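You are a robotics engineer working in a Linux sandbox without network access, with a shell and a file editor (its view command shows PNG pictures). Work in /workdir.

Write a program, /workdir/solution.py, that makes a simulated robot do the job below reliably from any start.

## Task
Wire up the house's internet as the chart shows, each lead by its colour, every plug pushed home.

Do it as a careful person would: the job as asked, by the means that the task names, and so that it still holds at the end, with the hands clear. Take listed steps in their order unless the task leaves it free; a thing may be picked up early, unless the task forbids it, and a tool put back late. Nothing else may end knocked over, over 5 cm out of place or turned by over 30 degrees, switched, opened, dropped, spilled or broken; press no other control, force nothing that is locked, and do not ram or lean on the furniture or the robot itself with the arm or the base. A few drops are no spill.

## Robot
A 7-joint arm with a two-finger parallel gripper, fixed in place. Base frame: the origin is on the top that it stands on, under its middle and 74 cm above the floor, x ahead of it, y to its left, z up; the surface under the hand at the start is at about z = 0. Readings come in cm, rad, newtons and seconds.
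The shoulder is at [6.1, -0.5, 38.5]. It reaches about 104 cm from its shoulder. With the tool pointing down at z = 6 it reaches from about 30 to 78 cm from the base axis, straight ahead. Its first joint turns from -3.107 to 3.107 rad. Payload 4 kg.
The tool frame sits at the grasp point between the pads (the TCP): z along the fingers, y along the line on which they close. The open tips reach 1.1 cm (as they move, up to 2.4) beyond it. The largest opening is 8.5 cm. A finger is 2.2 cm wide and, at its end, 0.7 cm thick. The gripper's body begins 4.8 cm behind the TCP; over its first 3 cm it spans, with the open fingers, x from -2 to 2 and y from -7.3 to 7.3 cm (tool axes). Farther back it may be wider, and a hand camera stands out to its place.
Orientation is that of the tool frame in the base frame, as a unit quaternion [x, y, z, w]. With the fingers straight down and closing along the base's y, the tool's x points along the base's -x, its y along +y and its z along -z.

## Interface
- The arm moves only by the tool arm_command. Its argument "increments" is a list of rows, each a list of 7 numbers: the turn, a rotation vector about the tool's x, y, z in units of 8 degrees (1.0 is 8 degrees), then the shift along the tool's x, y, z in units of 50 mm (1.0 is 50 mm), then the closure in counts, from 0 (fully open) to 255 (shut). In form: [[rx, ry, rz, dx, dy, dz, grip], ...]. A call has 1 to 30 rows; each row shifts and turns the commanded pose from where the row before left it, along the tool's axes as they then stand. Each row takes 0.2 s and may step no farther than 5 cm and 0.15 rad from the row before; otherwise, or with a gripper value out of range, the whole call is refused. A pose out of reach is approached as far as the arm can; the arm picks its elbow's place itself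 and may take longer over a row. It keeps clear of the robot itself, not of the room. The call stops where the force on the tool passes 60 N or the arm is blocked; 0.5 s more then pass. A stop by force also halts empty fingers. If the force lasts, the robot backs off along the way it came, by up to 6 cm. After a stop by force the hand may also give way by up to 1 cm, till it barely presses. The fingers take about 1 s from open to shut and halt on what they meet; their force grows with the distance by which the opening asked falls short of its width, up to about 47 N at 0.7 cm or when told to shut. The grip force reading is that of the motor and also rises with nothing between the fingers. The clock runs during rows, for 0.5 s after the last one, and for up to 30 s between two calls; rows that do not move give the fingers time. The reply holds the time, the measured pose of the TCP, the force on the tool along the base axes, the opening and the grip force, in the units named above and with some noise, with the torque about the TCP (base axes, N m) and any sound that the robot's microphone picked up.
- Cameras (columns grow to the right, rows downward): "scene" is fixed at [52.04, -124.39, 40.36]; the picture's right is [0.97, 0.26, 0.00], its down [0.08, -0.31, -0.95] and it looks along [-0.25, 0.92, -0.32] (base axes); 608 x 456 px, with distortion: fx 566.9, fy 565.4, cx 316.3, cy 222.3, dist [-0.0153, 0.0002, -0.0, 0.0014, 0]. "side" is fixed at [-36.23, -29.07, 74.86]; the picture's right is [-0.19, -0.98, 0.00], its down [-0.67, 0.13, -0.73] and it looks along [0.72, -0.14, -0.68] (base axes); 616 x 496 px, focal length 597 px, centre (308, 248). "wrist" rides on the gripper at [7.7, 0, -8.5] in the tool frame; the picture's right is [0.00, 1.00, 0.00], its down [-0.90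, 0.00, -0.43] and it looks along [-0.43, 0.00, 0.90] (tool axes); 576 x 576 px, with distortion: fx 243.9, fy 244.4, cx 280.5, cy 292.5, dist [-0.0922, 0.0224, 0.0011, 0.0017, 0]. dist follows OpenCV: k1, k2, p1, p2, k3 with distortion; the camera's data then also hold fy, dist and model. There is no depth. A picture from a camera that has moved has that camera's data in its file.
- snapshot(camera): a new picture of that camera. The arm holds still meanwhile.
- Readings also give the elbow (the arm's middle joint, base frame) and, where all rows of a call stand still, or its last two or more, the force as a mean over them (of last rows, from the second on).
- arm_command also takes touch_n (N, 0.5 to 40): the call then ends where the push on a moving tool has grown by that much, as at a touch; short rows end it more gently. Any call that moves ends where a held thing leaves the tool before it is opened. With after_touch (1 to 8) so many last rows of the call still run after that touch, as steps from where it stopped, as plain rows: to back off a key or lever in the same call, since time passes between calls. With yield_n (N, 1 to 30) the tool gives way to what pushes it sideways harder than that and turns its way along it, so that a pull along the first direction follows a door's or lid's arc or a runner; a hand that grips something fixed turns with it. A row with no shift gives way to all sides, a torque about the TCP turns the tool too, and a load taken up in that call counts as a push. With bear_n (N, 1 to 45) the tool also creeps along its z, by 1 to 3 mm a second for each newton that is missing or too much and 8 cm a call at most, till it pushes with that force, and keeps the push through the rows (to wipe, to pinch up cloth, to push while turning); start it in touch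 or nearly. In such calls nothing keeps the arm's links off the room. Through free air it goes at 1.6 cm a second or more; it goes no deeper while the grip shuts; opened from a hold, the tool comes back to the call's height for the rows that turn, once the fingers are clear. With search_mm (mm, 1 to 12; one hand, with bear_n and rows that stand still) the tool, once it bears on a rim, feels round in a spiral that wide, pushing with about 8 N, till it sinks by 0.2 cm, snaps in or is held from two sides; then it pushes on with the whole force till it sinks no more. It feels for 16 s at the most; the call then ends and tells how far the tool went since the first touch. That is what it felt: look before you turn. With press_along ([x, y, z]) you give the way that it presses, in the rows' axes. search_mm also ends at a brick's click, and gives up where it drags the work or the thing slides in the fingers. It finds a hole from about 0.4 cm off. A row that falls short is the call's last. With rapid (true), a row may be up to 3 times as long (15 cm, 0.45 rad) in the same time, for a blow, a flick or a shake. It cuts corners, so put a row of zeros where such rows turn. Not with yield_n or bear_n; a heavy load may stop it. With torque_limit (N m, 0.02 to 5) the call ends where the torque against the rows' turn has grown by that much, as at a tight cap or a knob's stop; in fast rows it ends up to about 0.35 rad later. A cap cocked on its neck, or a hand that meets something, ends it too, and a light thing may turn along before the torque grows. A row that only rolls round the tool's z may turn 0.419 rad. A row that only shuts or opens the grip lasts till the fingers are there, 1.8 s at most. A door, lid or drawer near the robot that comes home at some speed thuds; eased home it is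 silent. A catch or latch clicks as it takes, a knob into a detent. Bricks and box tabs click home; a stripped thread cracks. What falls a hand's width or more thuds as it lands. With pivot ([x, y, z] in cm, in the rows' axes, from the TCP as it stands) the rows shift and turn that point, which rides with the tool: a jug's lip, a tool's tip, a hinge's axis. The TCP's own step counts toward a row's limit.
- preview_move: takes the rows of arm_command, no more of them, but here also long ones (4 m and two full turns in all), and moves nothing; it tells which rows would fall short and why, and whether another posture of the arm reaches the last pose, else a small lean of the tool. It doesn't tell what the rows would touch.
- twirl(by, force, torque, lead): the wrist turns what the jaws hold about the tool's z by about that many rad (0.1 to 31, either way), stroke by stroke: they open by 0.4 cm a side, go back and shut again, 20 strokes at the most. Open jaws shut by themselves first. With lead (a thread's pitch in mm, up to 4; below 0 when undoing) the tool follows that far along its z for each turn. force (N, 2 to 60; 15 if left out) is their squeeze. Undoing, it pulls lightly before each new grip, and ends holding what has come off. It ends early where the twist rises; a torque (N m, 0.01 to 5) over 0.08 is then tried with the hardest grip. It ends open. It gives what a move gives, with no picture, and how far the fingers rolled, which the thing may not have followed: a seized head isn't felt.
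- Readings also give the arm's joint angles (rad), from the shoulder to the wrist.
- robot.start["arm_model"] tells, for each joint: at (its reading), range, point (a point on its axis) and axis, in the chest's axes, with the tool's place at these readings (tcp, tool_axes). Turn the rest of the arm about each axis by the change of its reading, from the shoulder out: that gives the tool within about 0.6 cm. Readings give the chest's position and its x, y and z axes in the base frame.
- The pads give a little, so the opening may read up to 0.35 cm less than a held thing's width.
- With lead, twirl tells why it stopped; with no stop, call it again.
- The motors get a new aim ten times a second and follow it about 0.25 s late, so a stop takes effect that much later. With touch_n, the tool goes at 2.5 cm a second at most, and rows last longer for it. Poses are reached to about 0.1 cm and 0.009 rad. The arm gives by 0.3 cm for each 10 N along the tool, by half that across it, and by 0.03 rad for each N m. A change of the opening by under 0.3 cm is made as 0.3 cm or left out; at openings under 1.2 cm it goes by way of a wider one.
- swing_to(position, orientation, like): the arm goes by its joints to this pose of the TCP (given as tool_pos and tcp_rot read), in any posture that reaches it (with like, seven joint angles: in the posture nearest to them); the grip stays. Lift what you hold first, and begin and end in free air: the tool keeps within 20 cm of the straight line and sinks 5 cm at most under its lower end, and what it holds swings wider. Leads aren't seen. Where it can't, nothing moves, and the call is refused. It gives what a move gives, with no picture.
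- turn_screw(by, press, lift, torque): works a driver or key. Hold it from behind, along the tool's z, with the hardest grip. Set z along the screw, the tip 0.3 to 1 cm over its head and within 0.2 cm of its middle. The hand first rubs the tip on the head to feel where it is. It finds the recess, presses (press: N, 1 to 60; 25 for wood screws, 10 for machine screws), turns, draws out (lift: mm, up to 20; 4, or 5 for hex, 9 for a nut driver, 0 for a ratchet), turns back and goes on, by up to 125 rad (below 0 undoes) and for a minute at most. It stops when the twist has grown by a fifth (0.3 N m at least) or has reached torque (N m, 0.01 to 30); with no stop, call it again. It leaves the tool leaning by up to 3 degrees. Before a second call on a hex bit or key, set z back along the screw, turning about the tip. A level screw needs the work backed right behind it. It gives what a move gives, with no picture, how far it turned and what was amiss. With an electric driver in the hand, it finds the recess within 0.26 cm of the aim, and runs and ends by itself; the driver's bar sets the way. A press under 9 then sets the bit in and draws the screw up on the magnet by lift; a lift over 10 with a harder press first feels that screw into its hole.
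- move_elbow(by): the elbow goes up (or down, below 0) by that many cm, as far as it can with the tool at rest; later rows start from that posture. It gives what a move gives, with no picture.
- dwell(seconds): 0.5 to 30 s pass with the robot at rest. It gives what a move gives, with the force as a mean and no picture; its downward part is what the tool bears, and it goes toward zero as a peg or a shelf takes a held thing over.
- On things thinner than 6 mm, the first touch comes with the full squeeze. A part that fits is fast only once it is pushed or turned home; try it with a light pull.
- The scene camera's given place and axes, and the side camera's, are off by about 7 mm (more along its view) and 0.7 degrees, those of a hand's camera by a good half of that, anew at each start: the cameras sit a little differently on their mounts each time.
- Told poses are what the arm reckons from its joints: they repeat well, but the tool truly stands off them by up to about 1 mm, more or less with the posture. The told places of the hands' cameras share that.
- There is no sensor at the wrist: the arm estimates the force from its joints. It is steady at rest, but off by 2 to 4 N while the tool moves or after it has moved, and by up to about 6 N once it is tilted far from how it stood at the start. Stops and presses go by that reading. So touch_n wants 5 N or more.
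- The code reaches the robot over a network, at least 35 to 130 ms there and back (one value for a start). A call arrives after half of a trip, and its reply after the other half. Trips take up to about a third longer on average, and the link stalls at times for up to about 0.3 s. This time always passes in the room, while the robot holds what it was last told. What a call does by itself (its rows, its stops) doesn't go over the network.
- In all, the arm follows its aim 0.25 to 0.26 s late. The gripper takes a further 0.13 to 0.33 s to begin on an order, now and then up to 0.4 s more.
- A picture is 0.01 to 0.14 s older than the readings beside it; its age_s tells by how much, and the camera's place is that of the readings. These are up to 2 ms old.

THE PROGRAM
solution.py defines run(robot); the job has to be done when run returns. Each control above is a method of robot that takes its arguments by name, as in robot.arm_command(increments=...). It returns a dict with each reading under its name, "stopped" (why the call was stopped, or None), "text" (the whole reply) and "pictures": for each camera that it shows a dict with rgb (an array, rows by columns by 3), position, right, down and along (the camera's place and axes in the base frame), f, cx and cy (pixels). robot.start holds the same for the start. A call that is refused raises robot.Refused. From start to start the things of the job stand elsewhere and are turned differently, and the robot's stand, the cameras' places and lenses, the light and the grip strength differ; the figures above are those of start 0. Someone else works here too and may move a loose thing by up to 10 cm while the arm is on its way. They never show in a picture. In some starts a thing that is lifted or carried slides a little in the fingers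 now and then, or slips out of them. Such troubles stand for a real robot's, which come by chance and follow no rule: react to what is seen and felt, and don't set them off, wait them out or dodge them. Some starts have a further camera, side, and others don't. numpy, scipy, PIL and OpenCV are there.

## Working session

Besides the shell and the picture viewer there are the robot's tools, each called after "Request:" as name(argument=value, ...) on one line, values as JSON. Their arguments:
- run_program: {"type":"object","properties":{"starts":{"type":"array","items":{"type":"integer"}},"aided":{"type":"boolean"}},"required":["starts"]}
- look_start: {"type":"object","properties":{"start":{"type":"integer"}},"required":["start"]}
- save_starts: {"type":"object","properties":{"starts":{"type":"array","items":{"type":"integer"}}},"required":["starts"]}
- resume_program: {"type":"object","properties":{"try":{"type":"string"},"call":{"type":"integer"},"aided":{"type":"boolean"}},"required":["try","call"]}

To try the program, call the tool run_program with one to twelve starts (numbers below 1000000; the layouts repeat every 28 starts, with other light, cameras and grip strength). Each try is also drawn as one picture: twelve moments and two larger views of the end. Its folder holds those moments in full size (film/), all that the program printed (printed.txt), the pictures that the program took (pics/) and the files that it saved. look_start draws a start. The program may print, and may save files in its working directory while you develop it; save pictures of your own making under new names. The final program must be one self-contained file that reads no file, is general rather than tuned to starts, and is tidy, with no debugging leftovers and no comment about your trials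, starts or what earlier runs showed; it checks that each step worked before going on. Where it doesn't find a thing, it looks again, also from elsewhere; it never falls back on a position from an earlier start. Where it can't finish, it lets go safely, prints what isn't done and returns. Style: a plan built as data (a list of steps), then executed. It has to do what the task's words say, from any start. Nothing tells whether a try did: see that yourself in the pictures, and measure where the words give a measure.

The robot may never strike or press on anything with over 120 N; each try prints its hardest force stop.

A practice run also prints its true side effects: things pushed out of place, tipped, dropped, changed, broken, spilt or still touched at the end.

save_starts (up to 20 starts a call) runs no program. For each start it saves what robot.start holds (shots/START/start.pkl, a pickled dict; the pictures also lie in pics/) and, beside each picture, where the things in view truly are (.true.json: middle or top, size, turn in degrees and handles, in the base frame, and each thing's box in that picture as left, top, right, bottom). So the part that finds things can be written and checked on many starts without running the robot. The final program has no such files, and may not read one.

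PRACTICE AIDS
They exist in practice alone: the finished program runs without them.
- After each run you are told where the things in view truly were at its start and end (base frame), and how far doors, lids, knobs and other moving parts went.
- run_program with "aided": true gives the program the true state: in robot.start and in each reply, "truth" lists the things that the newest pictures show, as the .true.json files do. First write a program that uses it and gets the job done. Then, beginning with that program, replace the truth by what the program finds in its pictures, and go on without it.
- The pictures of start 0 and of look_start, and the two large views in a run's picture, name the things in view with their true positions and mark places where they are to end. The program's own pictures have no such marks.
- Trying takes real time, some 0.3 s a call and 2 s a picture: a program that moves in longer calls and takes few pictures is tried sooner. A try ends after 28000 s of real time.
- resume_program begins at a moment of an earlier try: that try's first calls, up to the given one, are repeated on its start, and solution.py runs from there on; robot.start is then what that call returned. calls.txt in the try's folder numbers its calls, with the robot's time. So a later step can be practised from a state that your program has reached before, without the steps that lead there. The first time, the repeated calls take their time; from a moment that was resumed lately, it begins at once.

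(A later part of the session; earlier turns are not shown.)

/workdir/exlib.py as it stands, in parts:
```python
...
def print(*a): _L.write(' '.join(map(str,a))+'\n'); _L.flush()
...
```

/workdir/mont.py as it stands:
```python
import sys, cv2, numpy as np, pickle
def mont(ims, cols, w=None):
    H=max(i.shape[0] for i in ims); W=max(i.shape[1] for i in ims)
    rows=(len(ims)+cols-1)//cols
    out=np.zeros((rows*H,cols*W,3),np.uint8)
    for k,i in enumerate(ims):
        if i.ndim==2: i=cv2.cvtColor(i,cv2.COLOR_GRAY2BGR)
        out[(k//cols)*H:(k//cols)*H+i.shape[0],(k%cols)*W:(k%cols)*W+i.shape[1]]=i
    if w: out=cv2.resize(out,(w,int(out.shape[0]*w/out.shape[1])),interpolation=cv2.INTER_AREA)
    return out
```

```bash
cd /workdir; ls; ls runs; cat src/p1_base.py
```

```text
ba0.py
body.py
camlib.py
exlib.py
last.sh
lay.py
mont.py
pics
runs
shots
shots.py
solution.py
src
start0
t_geo.py
t_row.py
tex0.py
tmp
003_start0
004_start0
005_start0
006_start0
007_start0
008_start0
009_start0
"""Wire modem, router and room panel with five coloured leads, as the chart shows.

Lengths are in cm, angles in degrees unless a name says otherwise, and all places are in
the robot's base frame.  A frame is a 3 x 3 matrix whose columns are its axes.
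"""
from dataclasses import dataclass, field

import cv2
import numpy as np
from scipy import ndimage
from scipy.optimize import least_squares
from scipy.spatial.transform import Rotation

UP = np.array([0.0, 0.0, 1.0])

# ------------------------------------------------------------------ the equipment

SOCKET_Z = 3.45
SOCKET_PITCH = 3.3
BOX_DEPTH = 6.7


@dataclass(frozen=True)
class Box:
    """A device.  Places on its front are measured from its middle, to the right."""
    place: float        # of its middle along the row
    width: float
    height: float
    dark: bool
    sockets: dict       # label: place
    title: tuple        # text, place, height above the table


BOXES = {
    "modem": Box(-19.5, 8.8, 8.6, False, {"LAN": -0.05}, ("MODEM", -1.6, 7.5)),
    "router": Box(0.0, 18.7, 7.9, True,
                  {"WAN": -7.0, **{str(i + 1): -2.8 + SOCKET_PITCH * i for i in range(4)}},
                  ("ROUTER", -5.9, 6.8)),
    "rooms": Box(25.5, 20.6, 7.9, False,
                 {str(101 + i): -8.25 + SOCKET_PITCH * i for i in range(6)},
                 ("ROOMS", -6.8, 6.8)),
}


class Trouble(Exception):
    """A step did not work out."""


# ------------------------------------------------------------------ geometry

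def unit(v):
    return v / np.linalg.norm(v, axis=-1, keepdims=True)


def heading(yaw):
    return np.array([np.cos(np.radians(yaw)), np.sin(np.radians(yaw)), 0.0])


def yaw_of(v):
    return float(np.degrees(np.arctan2(v[1], v[0])))


def wrap(angle):
    return (angle + 180.0) % 360.0 - 180.0


def turn(axis, angle):
    return Rotation.from_rotvec(np.radians(angle) * np.asarray(axis, float)).as_matrix()


def angle_between(frame_a, frame_b):
    return float(np.degrees(Rotation.from_matrix(frame_a.T @ frame_b).magnitude()))


def level_frame(yaw):
    """Axes forward, left and up."""
    return turn(UP, yaw)


def hand_frame(yaw, pitch=0.0, roll=0.0):
    """Fingers down, camera at the rear; pitch leans the hand back, roll to the right."""
    return (level_frame(yaw) @ turn([1, 0, 0], roll) @ turn([0, 1, 0], -pitch)
            @ np.diag([-1.0, 1.0, -1.0]))


class View:
    """A picture together with its camera."""

    def __init__(self, picture, on_hand=False):
        self.rgb = np.asarray(picture["rgb"], np.uint8)
        self.on_hand = on_hand
        self.told_place = np.array(picture["position"], float)
        axes = np.array([picture["right"], picture["down"], picture["along"]], float).T
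        self.told_axes = Rotation.from_matrix(axes).as_matrix()
        self.focal = np.array([picture["f"], picture.get("fy", picture["f"])], float)
        self.centre = np.array([picture["cx"], picture["cy"]], float)
        self.dist = np.array(picture.get("dist", np.zeros(5)), float)
        self.remount(np.zeros(6))

    def remount(self, error):
        """Correct the camera by a shift and a rotation vector in its own axes."""
        self.place = self.told_place + self.told_axes @ error[:3]
        self.axes = self.told_axes @ Rotation.from_rotvec(error[3:]).as_matrix()
        return self

    def project(self, points):
        local = (np.asarray(points, float) - self.place) @ self.axes
        depth = np.maximum(local[..., 2], 1e-3)
        x, y = np.clip(local[..., 0] / depth, -3, 3), np.clip(local[..., 1] / depth, -3, 3)
        k1, k2, p1, p2, k3 = self.dist
        r = x * x + y * y
        gain = 1 + r * (k1 + r * (k2 + r * k3))
        bent = np.stack([x * gain + 2 * p1 * x * y + p2 * (r + 2 * x * x),
                         y * gain + 2 * p2 * x * y + p1 * (r + 2 * y * y)], -1)
        return bent * self.focal + self.centre

    def rays(self, pixels):
        pixels = np.asarray(pixels, float)
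        flat = ((pixels - self.centre) / self.focal).reshape(-1, 1, 2)
        flat = cv2.undistortPointsIter(flat, np.eye(3), self.dist, None, None, (3, 30, 1e-9))
        local = np.c_[flat.reshape(-1, 2), np.ones(len(flat))]
        return unit(local @ self.axes.T).reshape(pixels.shape[:-1] + (3,))

    def on_level(self, pixels, z):
        """Where the rays through these pixels reach the height z."""
        rays = self.rays(pixels)
        return self.place + rays * ((z - self.place[2]) / rays[..., 2])[..., None]

    def sample(self, image, points, outside=0.0):
        """What an image of this view holds at a grid of points."""
        pixels = self.project(points).astype(np.float32)
        return cv2.remap(image, pixels[..., 0], pixels[..., 1], cv2.INTER_LINEAR,
                         borderMode=cv2.BORDER_CONSTANT, borderValue=(outside,) * 3)


def plane_grid(origin, across, down, columns, rows):
    """Points origin + column * across + row * down, by rows and columns."""
    return origin + np.asarray(columns)[None, :, None] * across + np.asarray(rows)[:, None, None] * down


def peak(score):
    """The highest value of a map and its column and row, to a fraction of a cell."""
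    _, best, _, (x, y) = cv2.minMaxLoc(score)

    def refined(line, i):
        if not 0 < i < len(line) - 1:
            return float(i)
        bend = line[i - 1] - 2 * line[i] + line[i + 1]
        return i + (0.5 * (line[i - 1] - line[i + 1]) / bend if bend < 0 else 0.0)

    return best, refined(score[y], x), refined(score[:, x], y)
```

```bash
cd /workdir; cat src/p2_row.py; cat exlib.py; cat last.sh shots.py
```

```text
# ------------------------------------------------------------------ finding the devices

@dataclass
class Front:
    """Where a device stands: the foot of its front's middle, and the way a plug goes in."""
    box: Box
    foot: np.ndarray
    yaw: float
    match: float = 0.0

    @property
    def inward(self):
        return heading(self.yaw)

    @property
    def right(self):
        return heading(self.yaw - 90)

    def socket(self, label):
        return self.foot + self.box.sockets[label] * self.right + SOCKET_Z * UP


def front_drawing(box, cell):
    """The lettering and the sockets on a device's front, in cells of this size."""
    fine = 0.025
    sheet = np.zeros((round((box.height - 1.0) / fine), round((box.width - 0.6) / fine)), np.float32)

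    def stamp(shape, place, z, width, height):
        w, h = round(width / fine), round(height / fine)
        x = round(sheet.shape[1] / 2 + (place - width / 2) / fine)
        y = round((box.height - 0.4 - z - height / 2) / fine)
        sheet[y:y + h, x:x + w] = cv2.resize(shape, (w, h), interpolation=cv2.INTER_AREA)

    def lettering(text):
        page = np.zeros((120, 100 * len(text)), np.uint8)
        cv2.putText(page, text, (10, 100), cv2.FONT_HERSHEY_SIMPLEX, 3, 1, 12)
        x, y, w, h = cv2.boundingRect(page)
        return page[y:y + h, x:x + w].astype(np.float32)

    stamp(lettering(box.title[0]), box.title[1], box.title[2], 4.7, 0.85)
    for label, place in box.sockets.items():
        stamp(lettering(label), place, 5.12, 0.87 * len(label), 1.2 if label.isdigit() else 0.88)
        opening = np.ones((42, 58), np.float32)
        if box.dark:
            opening[3:-3, 3:-3] = -0.1
            stamp(0.5 * opening, place, SOCKET_Z, 1.46, 1.06)
        else:
            stamp(opening, place, SOCKET_Z, 1.35, 0.97)
    sheet = cv2.resize(sheet, None, fx=fine / cell, fy=fine / cell, interpolation=cv2.INTER_AREA)
    return cv2.GaussianBlur(sheet if box.dark else -sheet, (0, 0), 0.9)


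def match_front(view, guess, reach, swing, cell):
    """The place near a guess at which the device's front best fits the picture."""
    box = guess.box
    drawing = front_drawing(box, cell)
    grey = view.rgb.astype(np.float32).mean(2)
    slack = round(reach / cell)
    columns = (np.arange(drawing.shape[1] + 2 * slack) - (drawing.shape[1] - 1) / 2 - slack) * cell
    rows = (np.arange(drawing.shape[0]) + 0.5) * cell

    def local_detail(image):
        return image - cv2.GaussianBlur(image, (0, 0), 1.0 / cell)

    drawing = local_detail(drawing)
    best = Front(box, guess.foot, guess.yaw, -1.0)
    for yaw in guess.yaw + np.linspace(-swing, swing, 5 if swing else 1):
        for depth in np.arange(-reach, reach + 1e-6, 1.5 * cell):
            trial = Front(box, guess.foot + depth * guess.inward, yaw)
            if (trial.foot - view.place) @ trial.inward < 3:
                continue
            grid = plane_grid(trial.foot + (box.height - 0.4) * UP, trial.right, -UP, columns, rows)
            seen = local_detail(view.sample(grey, grid, float(grey.mean())))
            trial.match, x, _ = peak(cv2.matchTemplate(seen, drawing, cv2.TM_CCOEFF_NORMED))
            if trial.match > best.match:
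                trial.foot = trial.foot + (x - slack) * cell * trial.right
                best = trial
    return best


def row_guesses(view, count=5):
    """Places within reach where a dark box stands between two pale ones: (foot, yaw)."""
    size = 220
    cells = np.arange(size) - size / 2
    red, _, blue = cv2.split(cv2.GaussianBlur(view.rgb.astype(np.float32), (0, 0), 1.0) + 1)
    bright = np.percentile(red, 75)
    dark = np.clip((0.6 - red / bright) / 0.2, 0, 1)
    bluish = blue / red
    timber = np.percentile(bluish, 20)
    pale = (1 - dark) * np.clip((bluish / timber - 1.25) / 0.3, 0, 1)
    wood = (1 - dark) * (1 - pale)

    def footprint(image, heights):
        return np.min([view.sample(image, plane_grid(z * UP, heading(0), heading(90), cells, cells))
                       for z in heights], axis=0)

    dark, pale = footprint(dark, (1.5, 4.0, 6.5)), footprint(pale, (1.5, 4.0, 6.5))
    wood = footprint(wood, (0.0,))
    distance = np.hypot(cells[None, :], cells[:, None])
    in_reach = ((distance > 25) & (distance < 80)).astype(np.float32)
    found = []
    for yaw in range(0, 360, 4):
        grid = (plane_grid(0, heading(yaw - 90), heading(yaw), cells, cells) + size / 2).astype(np.float32)

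        def filled(image, width, depth):
            return cv2.blur(cv2.remap(image, grid[..., 0], grid[..., 1], cv2.INTER_LINEAR), (width, depth))

        score = in_reach * np.roll(filled(wood, 56, 8), 10, axis=0)
        for box in BOXES.values():
            fill = filled(dark if box.dark else pale, round(box.width) - 2, 5)
            score = score * (0.05 + np.roll(fill, -round(box.place), axis=1))
        best, x, y = peak(score)
        middle = (x - size / 2) * heading(yaw - 90) + (y - size / 2) * heading(yaw)
        found.append((best, middle - BOX_DEPTH / 2 * heading(yaw), float(yaw)))
    kept = []
    for _, foot, yaw in sorted(found, key=lambda item: -item[0]):
        if all(abs(wrap(yaw - other)) > 7 or np.linalg.norm(foot - place) > 6 for place, other in kept):
            kept.append((foot, yaw))
    return kept[:count]


def row_at(foot, yaw):
    return {name: Front(box, foot + box.place * heading(yaw - 90), yaw) for name, box in BOXES.items()}


def match_row(view, foot, yaw, reach=5.0, swing=6.0):
    """The router's foot and yaw that fit a picture best near a guess, or None."""
    fronts = [match_front(view, front, reach, swing, 0.2) for front in row_at(foot, yaw).values()]
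    fronts = [front for front in fronts if front.match > 0.48]
    if len(fronts) < 2:
        return None
    span = fronts[-1].box.place - fronts[0].box.place
    if abs(np.linalg.norm(fronts[-1].foot - fronts[0].foot) - span) > 2.0:
        return None
    right = unit(fronts[-1].foot - fronts[0].foot)
    return np.mean([front.foot - front.box.place * right for front in fronts], axis=0), yaw_of(right) + 90


def find_row(view):
    for foot, yaw in row_guesses(view):
        found = match_row(view, foot, yaw)
        if found:
            return found
    return None


def socket_drawing(dark, cell):
    def rectangle(width, height):
        across = np.clip((width / 2 - np.abs(np.arange(-38, 39) * cell)) / cell + 0.5, 0, 1)
        down = np.clip((height / 2 - np.abs(np.arange(-33, 34) * cell)) / cell + 0.5, 0, 1)
        return np.outer(down, across).astype(np.float32)

    drawing = rectangle(1.46, 1.08) - 1.2 * rectangle(1.3, 0.92) if dark else -rectangle(1.35, 0.97)
    return cv2.GaussianBlur(drawing, (0, 0), 1.6)


def sight_sockets(view, front, reach):
    """The empty sockets that a close picture shows: label to place on the device's front."""
    cell = 0.025
    drawing = socket_drawing(front.box.dark, cell)
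    grey = view.rgb.astype(np.float32).mean(2)
    slack = round(reach / cell)
    columns, rows = ((np.arange(n + 2 * slack) - (n - 1) / 2 - slack) * cell for n in drawing.shape[::-1])
    seen = {}
    for label in front.box.sockets:
        socket = front.socket(label)
        sight = socket - view.place
        pixel = view.project(socket)
        if (np.linalg.norm(sight) > 28 or unit(sight) @ front.inward < 0.4
                or not np.all((pixel > 25) & (pixel < np.array(grey.shape[::-1]) - 25))):
            continue
        patch = view.sample(grey, plane_grid(socket, front.right, -UP, columns, rows))
        match, x, y = peak(cv2.matchTemplate(patch, drawing, cv2.TM_CCOEFF_NORMED))
        if match > (0.55 if front.box.dark else 0.9) and 0 < min(x, y) and max(x, y) < 2 * slack:
            seen[label] = socket + (x - slack) * cell * front.right - (y - slack) * cell * UP
    return seen


def adjust(views, fronts, mount, reach):
    """Fit the devices' places and the hand camera's mounting to the sockets in many views."""
    sightings = [(view, name, label, view.remount(mount).project(place))
                 for view in views for name, front in fronts.items()
                 for label, place in sight_sockets(view.remount(mount), front, reach).items()]

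    def unpack(x):
        return {name: Front(front.box, np.array([x[7 + 3 * i], x[8 + 3 * i], x[6]]), x[9 + 3 * i])
                for i, (name, front) in enumerate(fronts.items())}

    def errors(x):
        row = unpack(x)
        for view in views:
            view.remount(x[:6])
        line = yaw_of(row["rooms"].foot - row["modem"].foot) + 90
        misses = [view.project(row[name].socket(label)) - pixel for view, name, label, pixel in sightings]
        beliefs = [x[:3] / 0.4, x[3:6] / 0.008, [x[6] / 0.05],
                   [wrap(front.yaw - line) / 0.15 for front in row.values()],
                   *[(row[name].foot - front.foot)[:2] / 3.0 for name, front in fronts.items()]]
        return np.concatenate([*misses, 0.3 * np.concatenate(beliefs)])

    start = np.r_[mount, 0.0, np.ravel([[*front.foot[:2], front.yaw] for front in fronts.values()])]
    fit = least_squares(errors, start, loss="soft_l1", f_scale=0.4, x_scale="jac")
    misses = np.linalg.norm(errors(fit.x)[:2 * len(sightings)].reshape(-1, 2), axis=1)
    counts = {name: sum(miss < 1.0 for miss, item in zip(misses, sightings) if item[1] == name)
              for name in fronts}
    return unpack(fit.x), fit.x[:6], counts


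import numpy as np, pickle, time
_L=open('log.txt','w')
def print(*a): _L.write(' '.join(map(str,a))+'\n'); _L.flush()
from scipy.spatial.transform import Rotation as Rot
def unit(v): v=np.asarray(v,float); return v/np.linalg.norm(v)
def down(yaw,pitch=0.,roll=0.):
    """fingers down, facing yaw (deg); pitch>0 leans hand back (fingers point forward); roll about facing axis"""
    R0=np.diag([-1.,1,-1])
    return Rot.from_euler('z',yaw,degrees=True).as_matrix()@Rot.from_euler('x',roll,degrees=True).as_matrix()@Rot.from_euler('y',-pitch,degrees=True).as_matrix()@R0
class Arm:
    def __init__(s,robot):
        s.r=robot; s.grip=0; s.take(robot.start); s.shots=[]; s.cp=s.p.copy(); s.cR=s.R.copy()
    def take(s,rep):
        s.rep=rep; s.p=np.array(rep['tool_pos'],float); s.R=Rot.from_quat(rep['tcp_rot']).as_matrix(); return rep
    def rows(s,p,R,step=4.5,ang=0.14,grip=None,p0=None,R0=None):
        p0=s.cp if p0 is None else p0; R0=s.cR if R0 is None else R0
        g=s.grip if grip is None else grip
        rv=Rot.from_matrix(R0.T@R).as_rotvec(); d=np.asarray(p,float)-p0
        n=max(1,int(np.ceil(max(np.linalg.norm(d)/step,np.linalg.norm(rv)/ang))))
        out=[]
        for i in range(n):
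            Ri=R0@Rot.from_rotvec(rv*i/n).as_matrix()
            out.append([*(np.degrees(rv/n)/8),*(Ri.T@d/n/5),g])
        return [[float(x) for x in r] for r in out]
    def go(s,p,R=None,step=4.5,verbose=True,**kw):
        R=s.cR if R is None else R
        rows=s.rows(p,R,step)
        while rows:
            rep=s.take(s.r.arm_command(increments=rows[:30],**kw)); rows=rows[30:]
            if rep['stopped']: break
        s.cp,s.cR=(s.p.copy(),s.R.copy()) if rep['stopped'] else (np.array(p,float),R)
        if verbose: print('go',np.round(p,2),'err',np.round(s.p-p,2),np.round(np.degrees(Rot.from_matrix(R.T@s.R).as_rotvec()),2),'stop',rep['stopped'],'F',rep['force'],'w',rep['width'],'t',rep['t'],extra(rep))
        return rep
    def jaws(s,g,n=1):
        s.grip=g
        rep=s.take(s.r.arm_command(increments=[[0,0,0,0,0,0,g]]*n)); print('jaws',g,rep['width'],rep['finger_force'],rep['tool_pos'],rep['t']); return rep
    def snap(s,cam='wrist'):
        rep=s.r.snapshot(camera=cam)
        s.shots.append(dict(cam=cam,pic=rep['pictures'][cam],p=s.p.copy(),R=s.R.copy(),truth=rep.get('truth'),rep={k:v for k,v in rep.items() if k not in('pictures','truth')}))
        return rep
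    def save(s): pickle.dump(s.shots,open('shots.pkl','wb'))

KEYS=('t','tool_pos','tcp_rot','force','mean force','wrist_torque','width','finger_force','joint angles','elbow','chest position','chest axes',"joints allow a turn about the tool's z of")
def extra(rep): return [l for l in rep['text'].split('\n') if l.split(':')[0] not in KEYS]
Z=np.array([0,0,1.])
def dirn(y): return np.array([np.cos(np.radians(y)),np.sin(np.radians(y)),0])
def tr(rep,col):
    print('   ',[(t['centre'],t['yaw'],t['tilt'],t['foot_top_z']) for t in rep['truth'] if t['name']==col+' plug'])
d=$(ls -d runs/*/ | sort | tail -1); echo $d; cut -c1-${1:-200} $d/log.txt
from mont import *
import glob
d=sorted(glob.glob('runs/*/'))[-1] if sys.argv[1]=='-' else glob.glob('runs/'+sys.argv[1]+'*')[0]
S=pickle.load(open(d+'/shots.pkl','rb'))
idx=eval(sys.argv[2]); x0,y0,x1,y1,z,cols=eval(sys.argv[3]) if len(sys.argv)>3 else (0,0,576,576,1,3)
ims=[]
for i in idx:
    if i>=len(S): continue
    im=cv2.resize(np.ascontiguousarray(S[i]['pic']['rgb'][y0:y1,x0:x1,::-1]),None,fx=z,fy=z,interpolation=cv2.INTER_CUBIC if z>=1 else cv2.INTER_AREA)
    cv2.putText(im,str(i),(5,20),0,.7,(255,0,255),2); ims.append(im)
cv2.imwrite('tmp/a.png',mont(ims,cols))
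```

```bash
cd /workdir; cat body.py; cat mont.py t_row.py; ls runs/009_start0 runs/009_start0/pics | head -60; cat shots/0/pics/000_wrist.true.json | head -c 2500
```

```text
def run(robot):
    a=Arm(robot)
    n=dirn(45.); u=np.array([n[1],-n[0],0])
    P1=np.array([48.95,-37.66,3.47])
    def overview():
        a.grip=100
        a.go(a.cp*[1,1,0]+Z*14,verbose=False)
        a.go(P1-8*u-n*12+Z*27,down(45,0),verbose=False); return a.snap()['truth']
    a.go(np.array([34.8,-29.9,35]),down(45))
    T=overview()
    for col,su,roll in [('grey',16.5,15),('grey',-10.15,0),('blue',3.3,0),('blue',-20.05,0),('red',-13.45,0),('red',0,0),('green',9.9,12),('green',-16.75,0),('yellow',-24.28,0),('yellow',-36.8,0)]:
        S=P1+u*su
        ps=[t for t in T if t['name']==col+' plug' and t['centre'][2]<2.8]
        print(col,su,[(np.round([(t['centre']-P1)@u,(t['centre']-P1)@n,t['centre'][2]],1).tolist(),t['yaw']+45,t['tilt'],t['foot_top_z']) for t in ps])
        if not ps: continue
        t=min(ps,key=lambda t:np.linalg.norm(t['centre']-S)); c=np.array(t['centre']); y=t['yaw']+90; d=dirn(y)
        if roll:
            pit=0; G=np.array([-2.65,0,0])-down(0,0,-roll)[:,2]*(2.42-.27); g0=195
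        else:
            pit=10; G=np.array([-.75,0,1.95]); g0=165
        R=down(y,pit,-roll); p=c+Rot.from_euler('z',y,degrees=True).apply(G); a.grip=g0
        a.go(p+Z*12,R,verbose=False); a.go(p-R[:,2]*3,R,verbose=False); a.go(p,R,step=1); a.jaws(255)
        a.go(p+Z*6,R,step=2,verbose=False)
        R=down(45,pit,-roll); p=S-n*2.55+Rot.from_euler('z',45,degrees=True).apply(G)
        a.go(p-n*3+Z*3.5,R,step=2); a.go(p-n*1,R,step=1.5,verbose=False); a.go(p-n*.5,R,step=.5,verbose=False); a.snap()
        for k in (1.6,4.2):
            rep=a.go(p+n*k,step=.25,verbose=False); F=np.array(rep['force']); q=a.p-p
            print('   at',np.round([q@u,q@n,q[2]],2),'F',np.round([F@u,F@n,F[2]],1),rep['width'],extra(rep))
            if q@n<.35:
                a.go(p-n*.2,verbose=False)
                rep=a.take(robot.arm_command(increments=[[0,0,0,0,0,0,255]]*3,bear_n=30,search_mm=4,press_along=[float(x) for x in a.R.T@n])); F=np.array(rep['force']); q=a.p-p
                print('   search',np.round([q@u,q@n,q[2]],2),'F',np.round([F@u,F@n,F[2]],1),rep['width'],rep['stopped'],extra(rep)); a.cp=a.p.copy(); break
        a.go(a.p,verbose=False); a.jaws(g0+10); a.go(a.cp-R[:,2]*5,verbose=False)
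        T=overview()
    a.save()
import sys, cv2, numpy as np, pickle
def mont(ims, cols, w=None):
    H=max(i.shape[0] for i in ims); W=max(i.shape[1] for i in ims)
    rows=(len(ims)+cols-1)//cols
    out=np.zeros((rows*H,cols*W,3),np.uint8)
    for k,i in enumerate(ims):
        if i.ndim==2: i=cv2.cvtColor(i,cv2.COLOR_GRAY2BGR)
        out[(k//cols)*H:(k//cols)*H+i.shape[0],(k%cols)*W:(k%cols)*W+i.shape[1]]=i
    if w: out=cv2.resize(out,(w,int(out.shape[0]*w/out.shape[1])),interpolation=cv2.INTER_AREA)
    return out
import pickle,time,sys
exec(open('src/p1_base.py').read()+open('src/p2_row.py').read())
for s in range(32):
    d=pickle.load(open(f'shots/{s}/start.pkl','rb'))
    print(s,end=' ')
    for c in ('scene','side'):
        t=time.time(); v=View(d['pictures'][c]); r=find_row(v)
        if r is None: print('None',end=' | '); continue
        f,yaw=r;u=heading(yaw-90);n=heading(yaw);J=np.array([6,0,0]); 
        print('%.1f M %.1f P6 %.1f n %.1f'%(yaw,(f-J)@u-19.55,(f-J)@u+33.75,(f-J)@n),end=' | ')
    print()
runs/009_start0:
calls.txt
film
film.png
log.txt
pics
printed.txt
shots.pkl
solution.py

runs/009_start0/pics:
000_scene.json
000_scene.png
000_side.json
000_side.png
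000_wrist.json
000_wrist.png
005_wrist.json
005_wrist.png
016_wrist.json
016_wrist.png
026_wrist.json
026_wrist.png
037_wrist.json
037_wrist.png
047_wrist.json
047_wrist.png
057_wrist.json
057_wrist.png
068_wrist.json
068_wrist.png
079_wrist.json
079_wrist.png
089_wrist.json
089_wrist.png
100_wrist.json
100_wrist.png
110_wrist.json
110_wrist.png
121_wrist.json
121_wrist.png
131_wrist.json
131_wrist.png
142_wrist.json
142_wrist.png
151_wrist.json
151_wrist.png
161_wrist.json
161_wrist.png
170_wrist.json
170_wrist.png
180_wrist.json
180_wrist.png
189_wrist.json
189_wrist.png
199_wrist.json
199_wrist.png
209_wrist.json
209_wrist.png
{"time_s": 0.0, "things": [{"name": "yellow lead", "centre": [18.8, -32.9, 0.4], "corners": [[11.9, -35.7, 0.2], [14.8, -39.5, 0.2], [28.4, -28.9, 0.7], [22.8, -23.3, 0.7]], "top_z": 0.8, "box": [99, -1, 135, 38]}, {"name": "yellow plug", "centre": [24.4, -21.6, 0.7], "size": [1.6, 1.4, 5.1], "yaw": -43.0, "tilt": 90, "foot_top_z": [0.0, 1.4], "box": [176, -1, 202, 20]}, {"name": "yellow plug", "centre": [30.0, -27.3, 0.7], "size": [1.6, 1.4, 5.1], "yaw": -45.0, "tilt": 90, "foot_top_z": [0.0, 1.4], "box": [132, 33, 168, 72]}, {"name": "blue lead", "centre": [41.8, -57.8, 0.4], "corners": [[36.7, -63.1, 0.2], [41.8, -65.2, 0.2], [48.7, -49.6, 0.7], [40.9, -47.9, 0.7]], "top_z": 0.8, "box": [-11, 124, 49, 199]}, {"name": "blue plug", "centre": [41.3, -45.6, 0.7], "size": [1.6, 1.4, 5.1], "yaw": -12.0, "tilt": 90, "foot_top_z": [0.0, 1.4], "box": [37, 139, 72, 156]}, {"name": "blue plug", "centre": [49.2, -47.3, 0.7], "size": [1.6, 1.4, 5.1], "yaw": -12.0, "tilt": 90, "foot_top_z": [0.0, 1.4], "box": [46, 191, 77, 206]}, {"name": "green lead", "centre": [13.0, -29.9, 0.5], "corners": [[8.2, -35.7, 0.6], [23.1, -27.5, 0.7], [18.4, -21.0, 0.7], [5.4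, -32.2, 0.3]], "top_z": 0.8}, {"name": "green plug", "centre": [20.3, -19.6, 0.7], "size": [1.6, 1.4, 5.1], "yaw": -54.0, "tilt": 90, "foot_top_z": [0.0, 1.4]}, {"name": "green plug", "centre": [25.0, -26.1, 0.7], "size": [1.6, 1.4, 5.1], "yaw": -53.0, "tilt": 90, "foot_top_z": [0.0, 1.4], "box": [140, 0, 168, 29]}, {"name": "red lead", "centre": [45.7, -69.9, 0.4], "corners": [[39.6, -74.1, 0.2], [45.6, -77.3, 0.2], [53.7, -63.4, 0.7], [46.7, -59.6, 0.7]], "top_z": 0.8}, {"name": "red plug", "centre": [47.8, -57.5, 0.7], "size": [1.6, 1.4, 5.1], "yaw": -28.0, "tilt": 90, "foot_top_z": [0.0, 1.4], "box": [-11, 183, 22, 203]}, {"name": "red plug", "centre": [54.9, -61.3, 0.7], "size": [1.6, 1.4, 5.1], "yaw": -28.0, "tilt": 90, "foot_top_z": [0.0, 1.4], "box": [-12, 225, 19, 242]}, {"name": "grey lead", "centre": [28.3, -40.7, 0.4], "corners": [[25.5, -47.4, 0.2], [38.2, -37.5, 0.7], [33.0, -31.4, 0.7], [21.6, -42.4, 0.2]], "top_z": 0.8, "box": [-25, -15, 127, 124]}, {"name": "grey plug", "centre": [34.8, -29.9, 0.7], "size": [1.6, 1.4, 5.1], "yaw": -50.0, "tilt": 90, "foot_top_z": [0.0, 1.4], "box": [122, 76, 147, 105]}, {"name": "grey plug", "centre": [40.0, -36.0, 0.7], "size": [1.6, 1.4, 5.1], "yaw": -50.0, "tilt": 90, "foot_top_z": [0.0, 1.4], "box": [91, 119, 120, 149]}, {"name": "wiring chart", "centre": [61.5
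```

View /workdir/start0/pics/000_side.png

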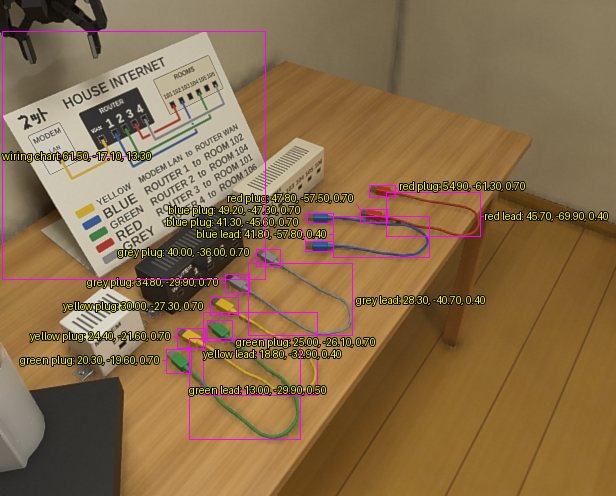

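```bash
cd /workdir; python shots.py 009 "[0,6,12,20]" "0,0,576,400,1.3,2"; cat runs/009_start0/log.txt | cut -c1-220 | head -80
```

```text
go [ 34.8 -29.9  35. ] err [0.   0.   0.02] [ 0.15 -0.06 -0.18] stop None F [-0.3, 2.1, -0.6] w 8.53 t 2.1 []
grey 16.5 [([-15.5, -4.5, 0.7], -5.0, 90, [0.0, 1.4]), ([-7.5, -5.2, 0.7], -5.0, 90, [0.0, 1.4])]
go [ 37.61 -37.28   2.78] err [-0.02 -0.03  0.  ] [-0.03  0.21  0.11] stop None F [0.6, 0.4, 0.3] w 2.05 t 9.7 []
jaws 255 0.93 47.1 [37.58, -37.3, 2.76] 11.0
go [ 54.43 -54.73   9.05] err [-0.05 -0.01  0.01] [0.05 0.03 0.15] stop None F [0.4, 2.4, 0.2] w 0.93 t 15.6 []
   at [0.02 0.72 0.  ] F [-1.8 -7.6 -1.1] 0.93 []
   at [ 0.    1.36 -0.06] F [  0.9 -23.8  -1.7] 0.93 ['heard: snap']
jaws 205 1.65 0.1 [57.56, -51.75, 5.58] 24.7
grey -10.15 [([-6.2, -7.5, 0.7], 46.0, 90, [0.0, 1.4])]
go [ 39.31 -39.35   2.65] err [ 0.02 -0.01 -0.03] [-0.09 -0.07 -0.13] stop None F [-0.4, 2.3, -1.1] w 2.95 t 33.5 []
jaws 255 1.6 46.8 [39.34, -39.36, 2.64] 35.0
go [ 37.32 -34.94   8.92] err [ 0.05 -0.07  0.03] [ 0.16  0.   -0.01] stop None F [0.5, 1.7, -0.3] w 1.6 t 38.2 []
   at [-0.03  0.68 -0.03] F [ -1.8 -10.6  -0.7] 1.6 []
   at [-0.01  1.37 -0.01] F [ -4.5 -34.6   3.3] 1.6 ['heard: snap']
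jaws 175 2.67 0.1 [40.43, -31.86, 5.46] 47.3
blue 3.3 [([0.2, -11.0, 0.7], 33.0, 90, [0.0, 1.4]), ([7.0, -6.6, 0.7], 33.0, 90, [0.0, 1.4])]
go [ 49.04 -48.03   2.65] err [0.05 0.01 0.05] [0.11 0.04 0.13] stop None F [-0.4, 2.5, -0.1] w 2.95 t 55.4 []
jaws 255 1.6 46.7 [49.08, -48.0, 2.67] 56.7
go [ 46.83 -44.45   8.92] err [-0.02 -0.01 -0.01] [ 0.08 -0.14 -0.21] stop None F [-2.5, 1.7, 0.3] w 1.6 t 59.6 []
   at [-0.03  0.8   0.01] F [-2.3 -9.8 -0.8] 1.6 []
   at [-0.01  1.36  0.07] F [ -2.8 -30.3   0.6] 1.6 ['heard: snap']
jaws 175 2.67 0.1 [49.87, -41.42, 5.54] 69.0
blue -20.05 [([-4.5, -7.5, 0.7], 26.0, 90, [0.0, 1.4])]
go [ 40.26 -40.51   2.65] err [-0.02 -0.02 -0.03] [ 0.01 -0.29  0.04] stop None F [0.2, 1.6, 0.2] w 2.95 t 76.8 []
jaws 255 1.6 46.5 [40.25, -40.54, 2.66] 78.2
go [ 30.32 -27.94   8.92] err [-0.08 -0.04  0.12] [ 0.12 -0.14  0.15] stop None F [-0.9, 1.1, -0.7] w 1.6 t 81.7 []
   at [-0.03  0.73  0.01] F [ -3.1 -12.7  -3.2] 1.6 []
   at [-0.    1.35  0.  ] F [-11.  -40.2   1.8] 1.65 ['heard: snap']
jaws 175 2.67 0.1 [33.34, -24.92, 5.33] 91.4
red -13.45 [([13.2, -14.8, 0.7], 17.0, 90, [0.0, 1.4]), ([20.9, -12.5, 0.7], 17.0, 90, [0.0, 1.4])]
go [ 47.45 -58.16   2.65] err [-0.36  0.43  0.28] [0.32 0.14 0.24] stop None F [-1.5, 0.5, -0.4] w 2.95 t 100.8 []
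jaws 255 1.6 46.9 [47.07, -57.86, 3.05] 102.2
go [ 34.98 -32.6    8.92] err [-0.26  0.5   0.19] [0.55 0.04 0.26] stop None F [-1.4, 1.8, -0.3] w 1.6 t 107.0 []
   at [-0.49  0.18  0.18] F [ -3.5 -20.2   0.4] 1.6 []
   search [-0.05  1.6   0.49] F [-1.4 -0.1  1.5] 1.6 stopped in row 3: it sank and bears again, or is held from two sides; the commanded pose is now the measured one ['the tool went since the first touch: [1.38, 0.71, 0.
jaws 175 2.67 0.0 [38.2, -29.32, 5.9] 120.6
red 0 [([10.0, -12.2, 0.7], -62.0, 90, [0.0, 1.4])]
go [ 46.68 -53.18   2.65] err [-0.3  -0.28  1.04] [ 4.07  1.5  -0.15] stop None F [0.1, 1.0, -0.3] w 2.95 t 129.2 []
jaws 255 1.6 47.2 [46.37, -53.46, 3.66] 130.6
go [ 44.5  -42.11   8.92] err [-0.01  0.15  0.52] [0.67 4.04 0.7 ] stop None F [-2.0, 1.8, -1.0] w 1.6 t 133.9 []
   at [0.02 0.03 0.33] F [ -4.  -16.7   4.2] 1.6 []
   search [0.3  2.1  0.68] F [-2.2 -1.8  0.3] 1.6 stopped in row 3: it sank and bears again, or is held from two sides; the commanded pose is now the measured one ['the tool went since the first touch: [1.72, 1.27, 0.37]
jaws 175 2.65 0.1 [48.3, -38.73, 6.1] 152.7
green 9.9 [([-33.0, -7.5, 0.7], -9.0, 90, [0.0, 1.4]), ([-25.1, -8.8, 0.7], -8.0, 90, [0.0, 1.4])]
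go [ 22.61 -27.34   2.8 ] err [-0.28 -0.22  1.46] [ 0.77  7.04 -1.52] stop None F [-0.4, 0.8, -1.3] w 2.05 t 161.3 []
jaws 255 0.0 37.5 [22.33, -27.54, 4.26] 162.7
go [ 49.84 -50.14   9.07] err [0.3  0.21 0.86] [-0.64  7.32 -1.41] stop None F [-0.8, 3.1, 0.2] w 0.0 t 168.1 []
   at [0.05 1.54 0.33] F [-0.8 -0.2 -1.1] 0.0 []
   at [0.04 3.44 0.05] F [-1.7 -5.8  1.9] 0.0 []
jaws 205 1.68 0.1 [54.39, -45.71, 5.72] 177.4
green -16.75 [([-33.0, -7.5, 0.7], -9.0, 90, [0.0, 1.4]), ([-25.1, -8.8, 0.7], -8.0, 90, [0.0, 1.4])]
go [ 24.4  -26.55   2.65] err [-0.25 -0.26  1.27] [0.89 7.39 0.2 ] stop None F [-0.9, 2.4, -1.2] w 3.0 t 187.4 []
jaws 255 0.0 37.2 [24.26, -26.85, 3.91] 188.8
go [ 32.65 -30.27   8.92] err [0.42 0.24 0.78] [-0.43  7.46  0.12] stop None F [0.5, 1.7, -0.7] w 0.0 t 191.7 []
   at [0.06 1.51 0.27] F [-1.6  0.4 -0.7] 0.0 []
   at [0.06 2.02 0.18] F [ -8.1 -32.7   7. ] 0.0 []
jaws 175 2.67 0.0 [36.17, -26.84, 5.8] 201.0
yellow -24.28 [([-28.7, -6.0, 0.7], 2.0, 90, [0.0, 1.4]), ([-20.7, -6.1, 0.7], 0.0, 90, [0.0, 1.4])]
go [ 29.47 -27.83   2.65] err [-0.11 -0.3   1.19] [-0.35  7.25 -0.04] stop None F [1.6, 3.5, 5.3] w 3.05 t 209.0 []
jaws 255 0.05 46.4 [29.49, -28.26, 3.86] 210.3
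go [ 27.33 -24.95   8.92] err [-0.03  0.08  0.  ] [-0.07 -0.08 -0.2 ] stop None F [-1.8, 0.8, -0.4] w 0.0 t 212.4 []
   at [-0.    1.57 -0.04] F [-2.1  0.7  0.4] 0.0 []
   at [-0.    2.01  0.06] F [ -7.7 -31.7   6.2] 0.0 []
jaws 175 2.67 0.1 [30.78, -21.58, 5.57] 221.8
yellow -36.8 [([-28.7, -6.0, 0.7], 2.0, 90, [0.0, 1.4]), ([-21.4, -6.1, 0.7], 4.0, 90, [0.0, 1.4])]
go [ 23.89 -22.15   2.65] err [-0.05 -0.03  0.03] [-0.02 -0.02  0.05] stop None F [-0.3, 1.0, 1.3] w 3.0 t 230.3 []
jaws 255 1.6 47.2 [23.83, -22.18, 2.67] 231.7
go [ 18.47 -16.09   8.92] err [ 1.44 -1.66 -0.01] [-0.01 -0.29 -0.61] stop None F [-0.9, 1.0, -1.2] w 1.6 t 234.6 ['out of reach, approached as far as the arm can: row 4 (row 4: joint 4 at its end (1 is at the shoulder);
   at [ 2.43 -0.05  0.  ] F [-1.8 -3.5  0.1] 1.6 ['out of reach, approached as far as the arm can: row 5 (row 5: joint 4 at its end (1 is at the shoulder); short by 0.4 cm and 0.0 rad)']
   search [ 2.59 -0.05 -0.09] F [-2.1 -7.6  1.4] 1.6 None ['out of reach, approached as far as the arm can: row 3 (row 3: joint 4 at its end (1 is at the shoulder); short by 0.0 cm and 0.0 rad)', 'the tool went since the
jaws 175 2.67 0.1 [22.4, -15.84, 5.31] 260.9
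```

View /workdir/tmp/a.png

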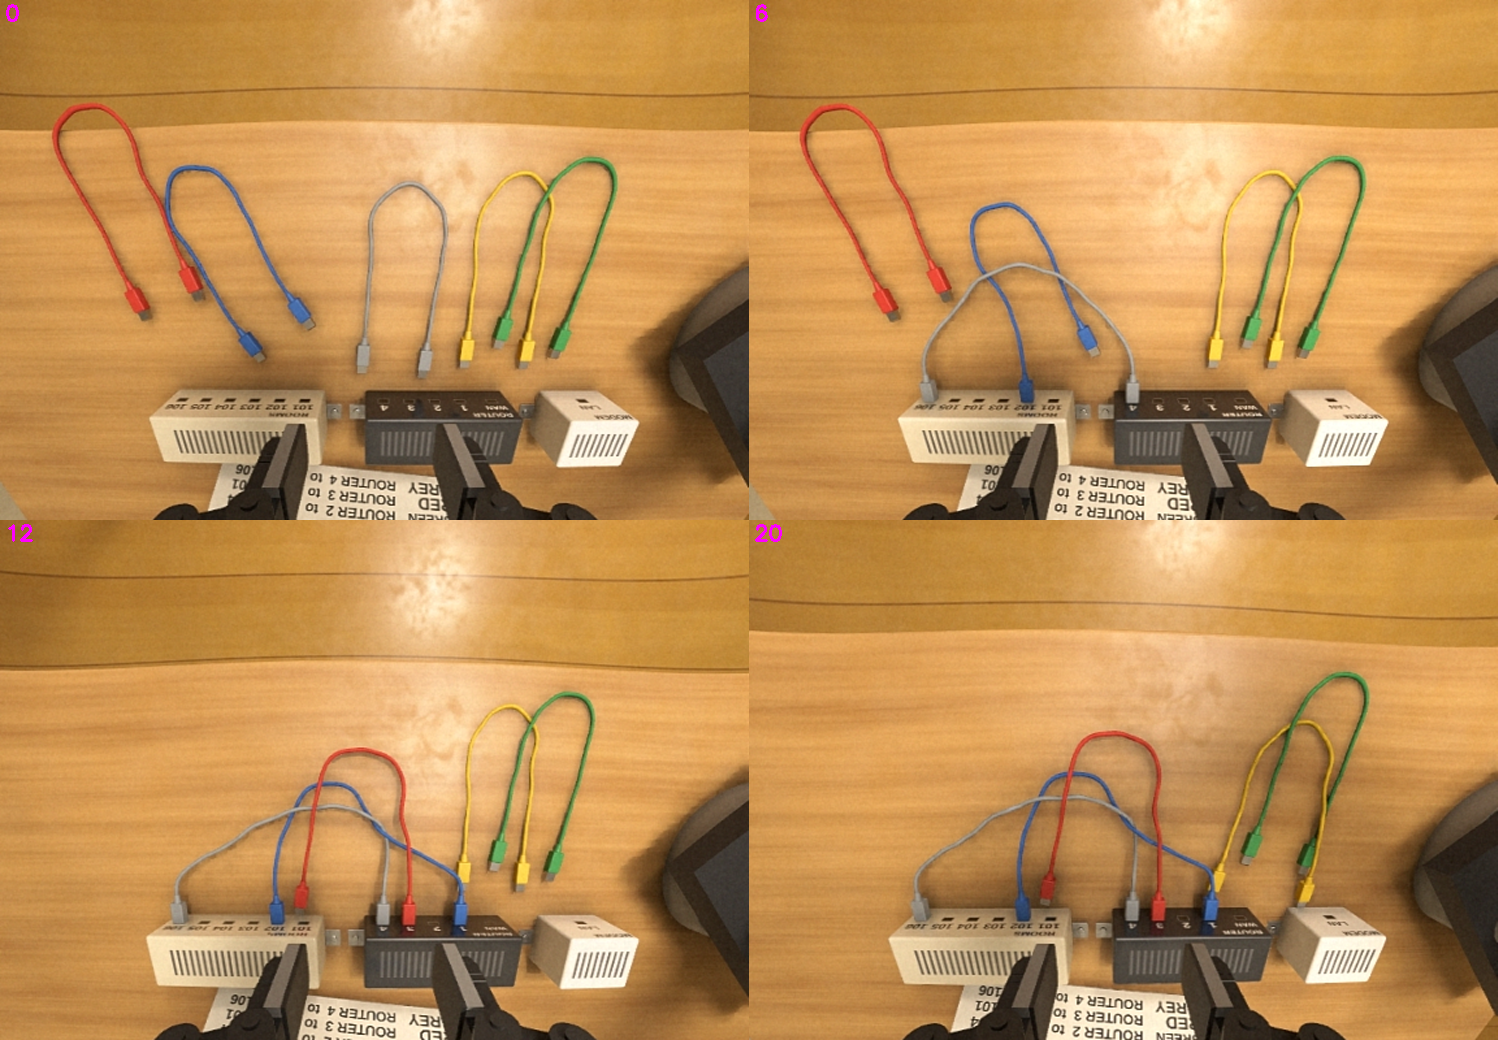

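```bash
cd /workdir; cat > t_m.py <<'E'
from mont import *
ims=[]
for s in range(0,32):
    d=pickle.load(open(f'shots/{s}/start.pkl','rb'))
    im=d['pictures']['wrist']['rgb'][:380,:,::-1]
    im=cv2.resize(np.ascontiguousarray(im),None,fx=.45,fy=.45,interpolation=cv2.INTER_AREA)
    cv2.putText(im,str(s),(5,20),0,.6,(255,0,255),2); ims.append(im)
cv2.imwrite('tmp/a.png',mont(ims,6))
E
python t_m.py; python - <<'E'
import pickle
d=pickle.load(open('/workdir/shots/0/start.pkl','rb'))
print(d.keys()); print(d['arm_model']); print(d['text'][:1500])
E
```

```text
dict_keys(['stopped', 'text', 't', 'tool_pos', 'tcp_rot', 'force', 'wrist_torque', 'width', 'finger_force', 'joint angles', 'elbow', 'chest position', 'chest axes', 'pictures', 'arm_model'])
{'at': [0.28222, 0.55885, 0.76794, 1.41529, -0.38991, 1.32261, -2.63719], 'range': [[-3.05433, 3.05433], [-2.19911, 2.19911], [-3.05433, 3.05433], [0.03491, 2.53073], [-3.05433, 3.05433], [-2.04204, 2.04204], [-3.05433, 3.05433]], 'point': [[6.0, 0.0, -12.83], [6.15, -0.52, 0.0], [17.04, 1.98, 17.84], [27.99, 5.63, 35.44], [45.91, -3.59, 30.09], [54.91, -8.54, 27.49], [54.92, -8.52, 10.74]], 'axis': [[0.0, 0.0, 1.0], [-0.2784, 0.9605, 0.0], [-0.5093, -0.1476, -0.8478], [0.3653, 0.8549, -0.3683], [-0.8487, 0.4685, 0.2456], [0.4833, 0.8755, 0.0001], [-0.0002, 0.0, 1.0]], 'slides': [False, False, False, False, False, False, False], 'tcp': [54.92, -8.52, -3.46], 'tool_axes': [[-1.0, 0.0001, -0.0002], [0.0001, 1.0, 0.0], [0.0002, 0.0, -1.0]]}
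t: 0.0
tool_pos: [54.92, -8.51, 35.02]
tcp_rot: [0.0, 1.0, 0.0, 0.0]
force: [0.0, 0.0, 0.0]
wrist_torque: [0.0, 0.0, 0.0]
width: 8.53
finger_force: 0.1
joint angles: [0.283, 0.559, 0.768, 1.415, -0.389, 1.323, -2.637]
elbow: [28.0, 5.61, 73.9]
chest position: [0.01, -0.0, 38.47]
chest axes: [[1.0, 0.0, 0.0], [0.0, 1.0, 0.0], [0.0, 0.0, 1.0]]
```

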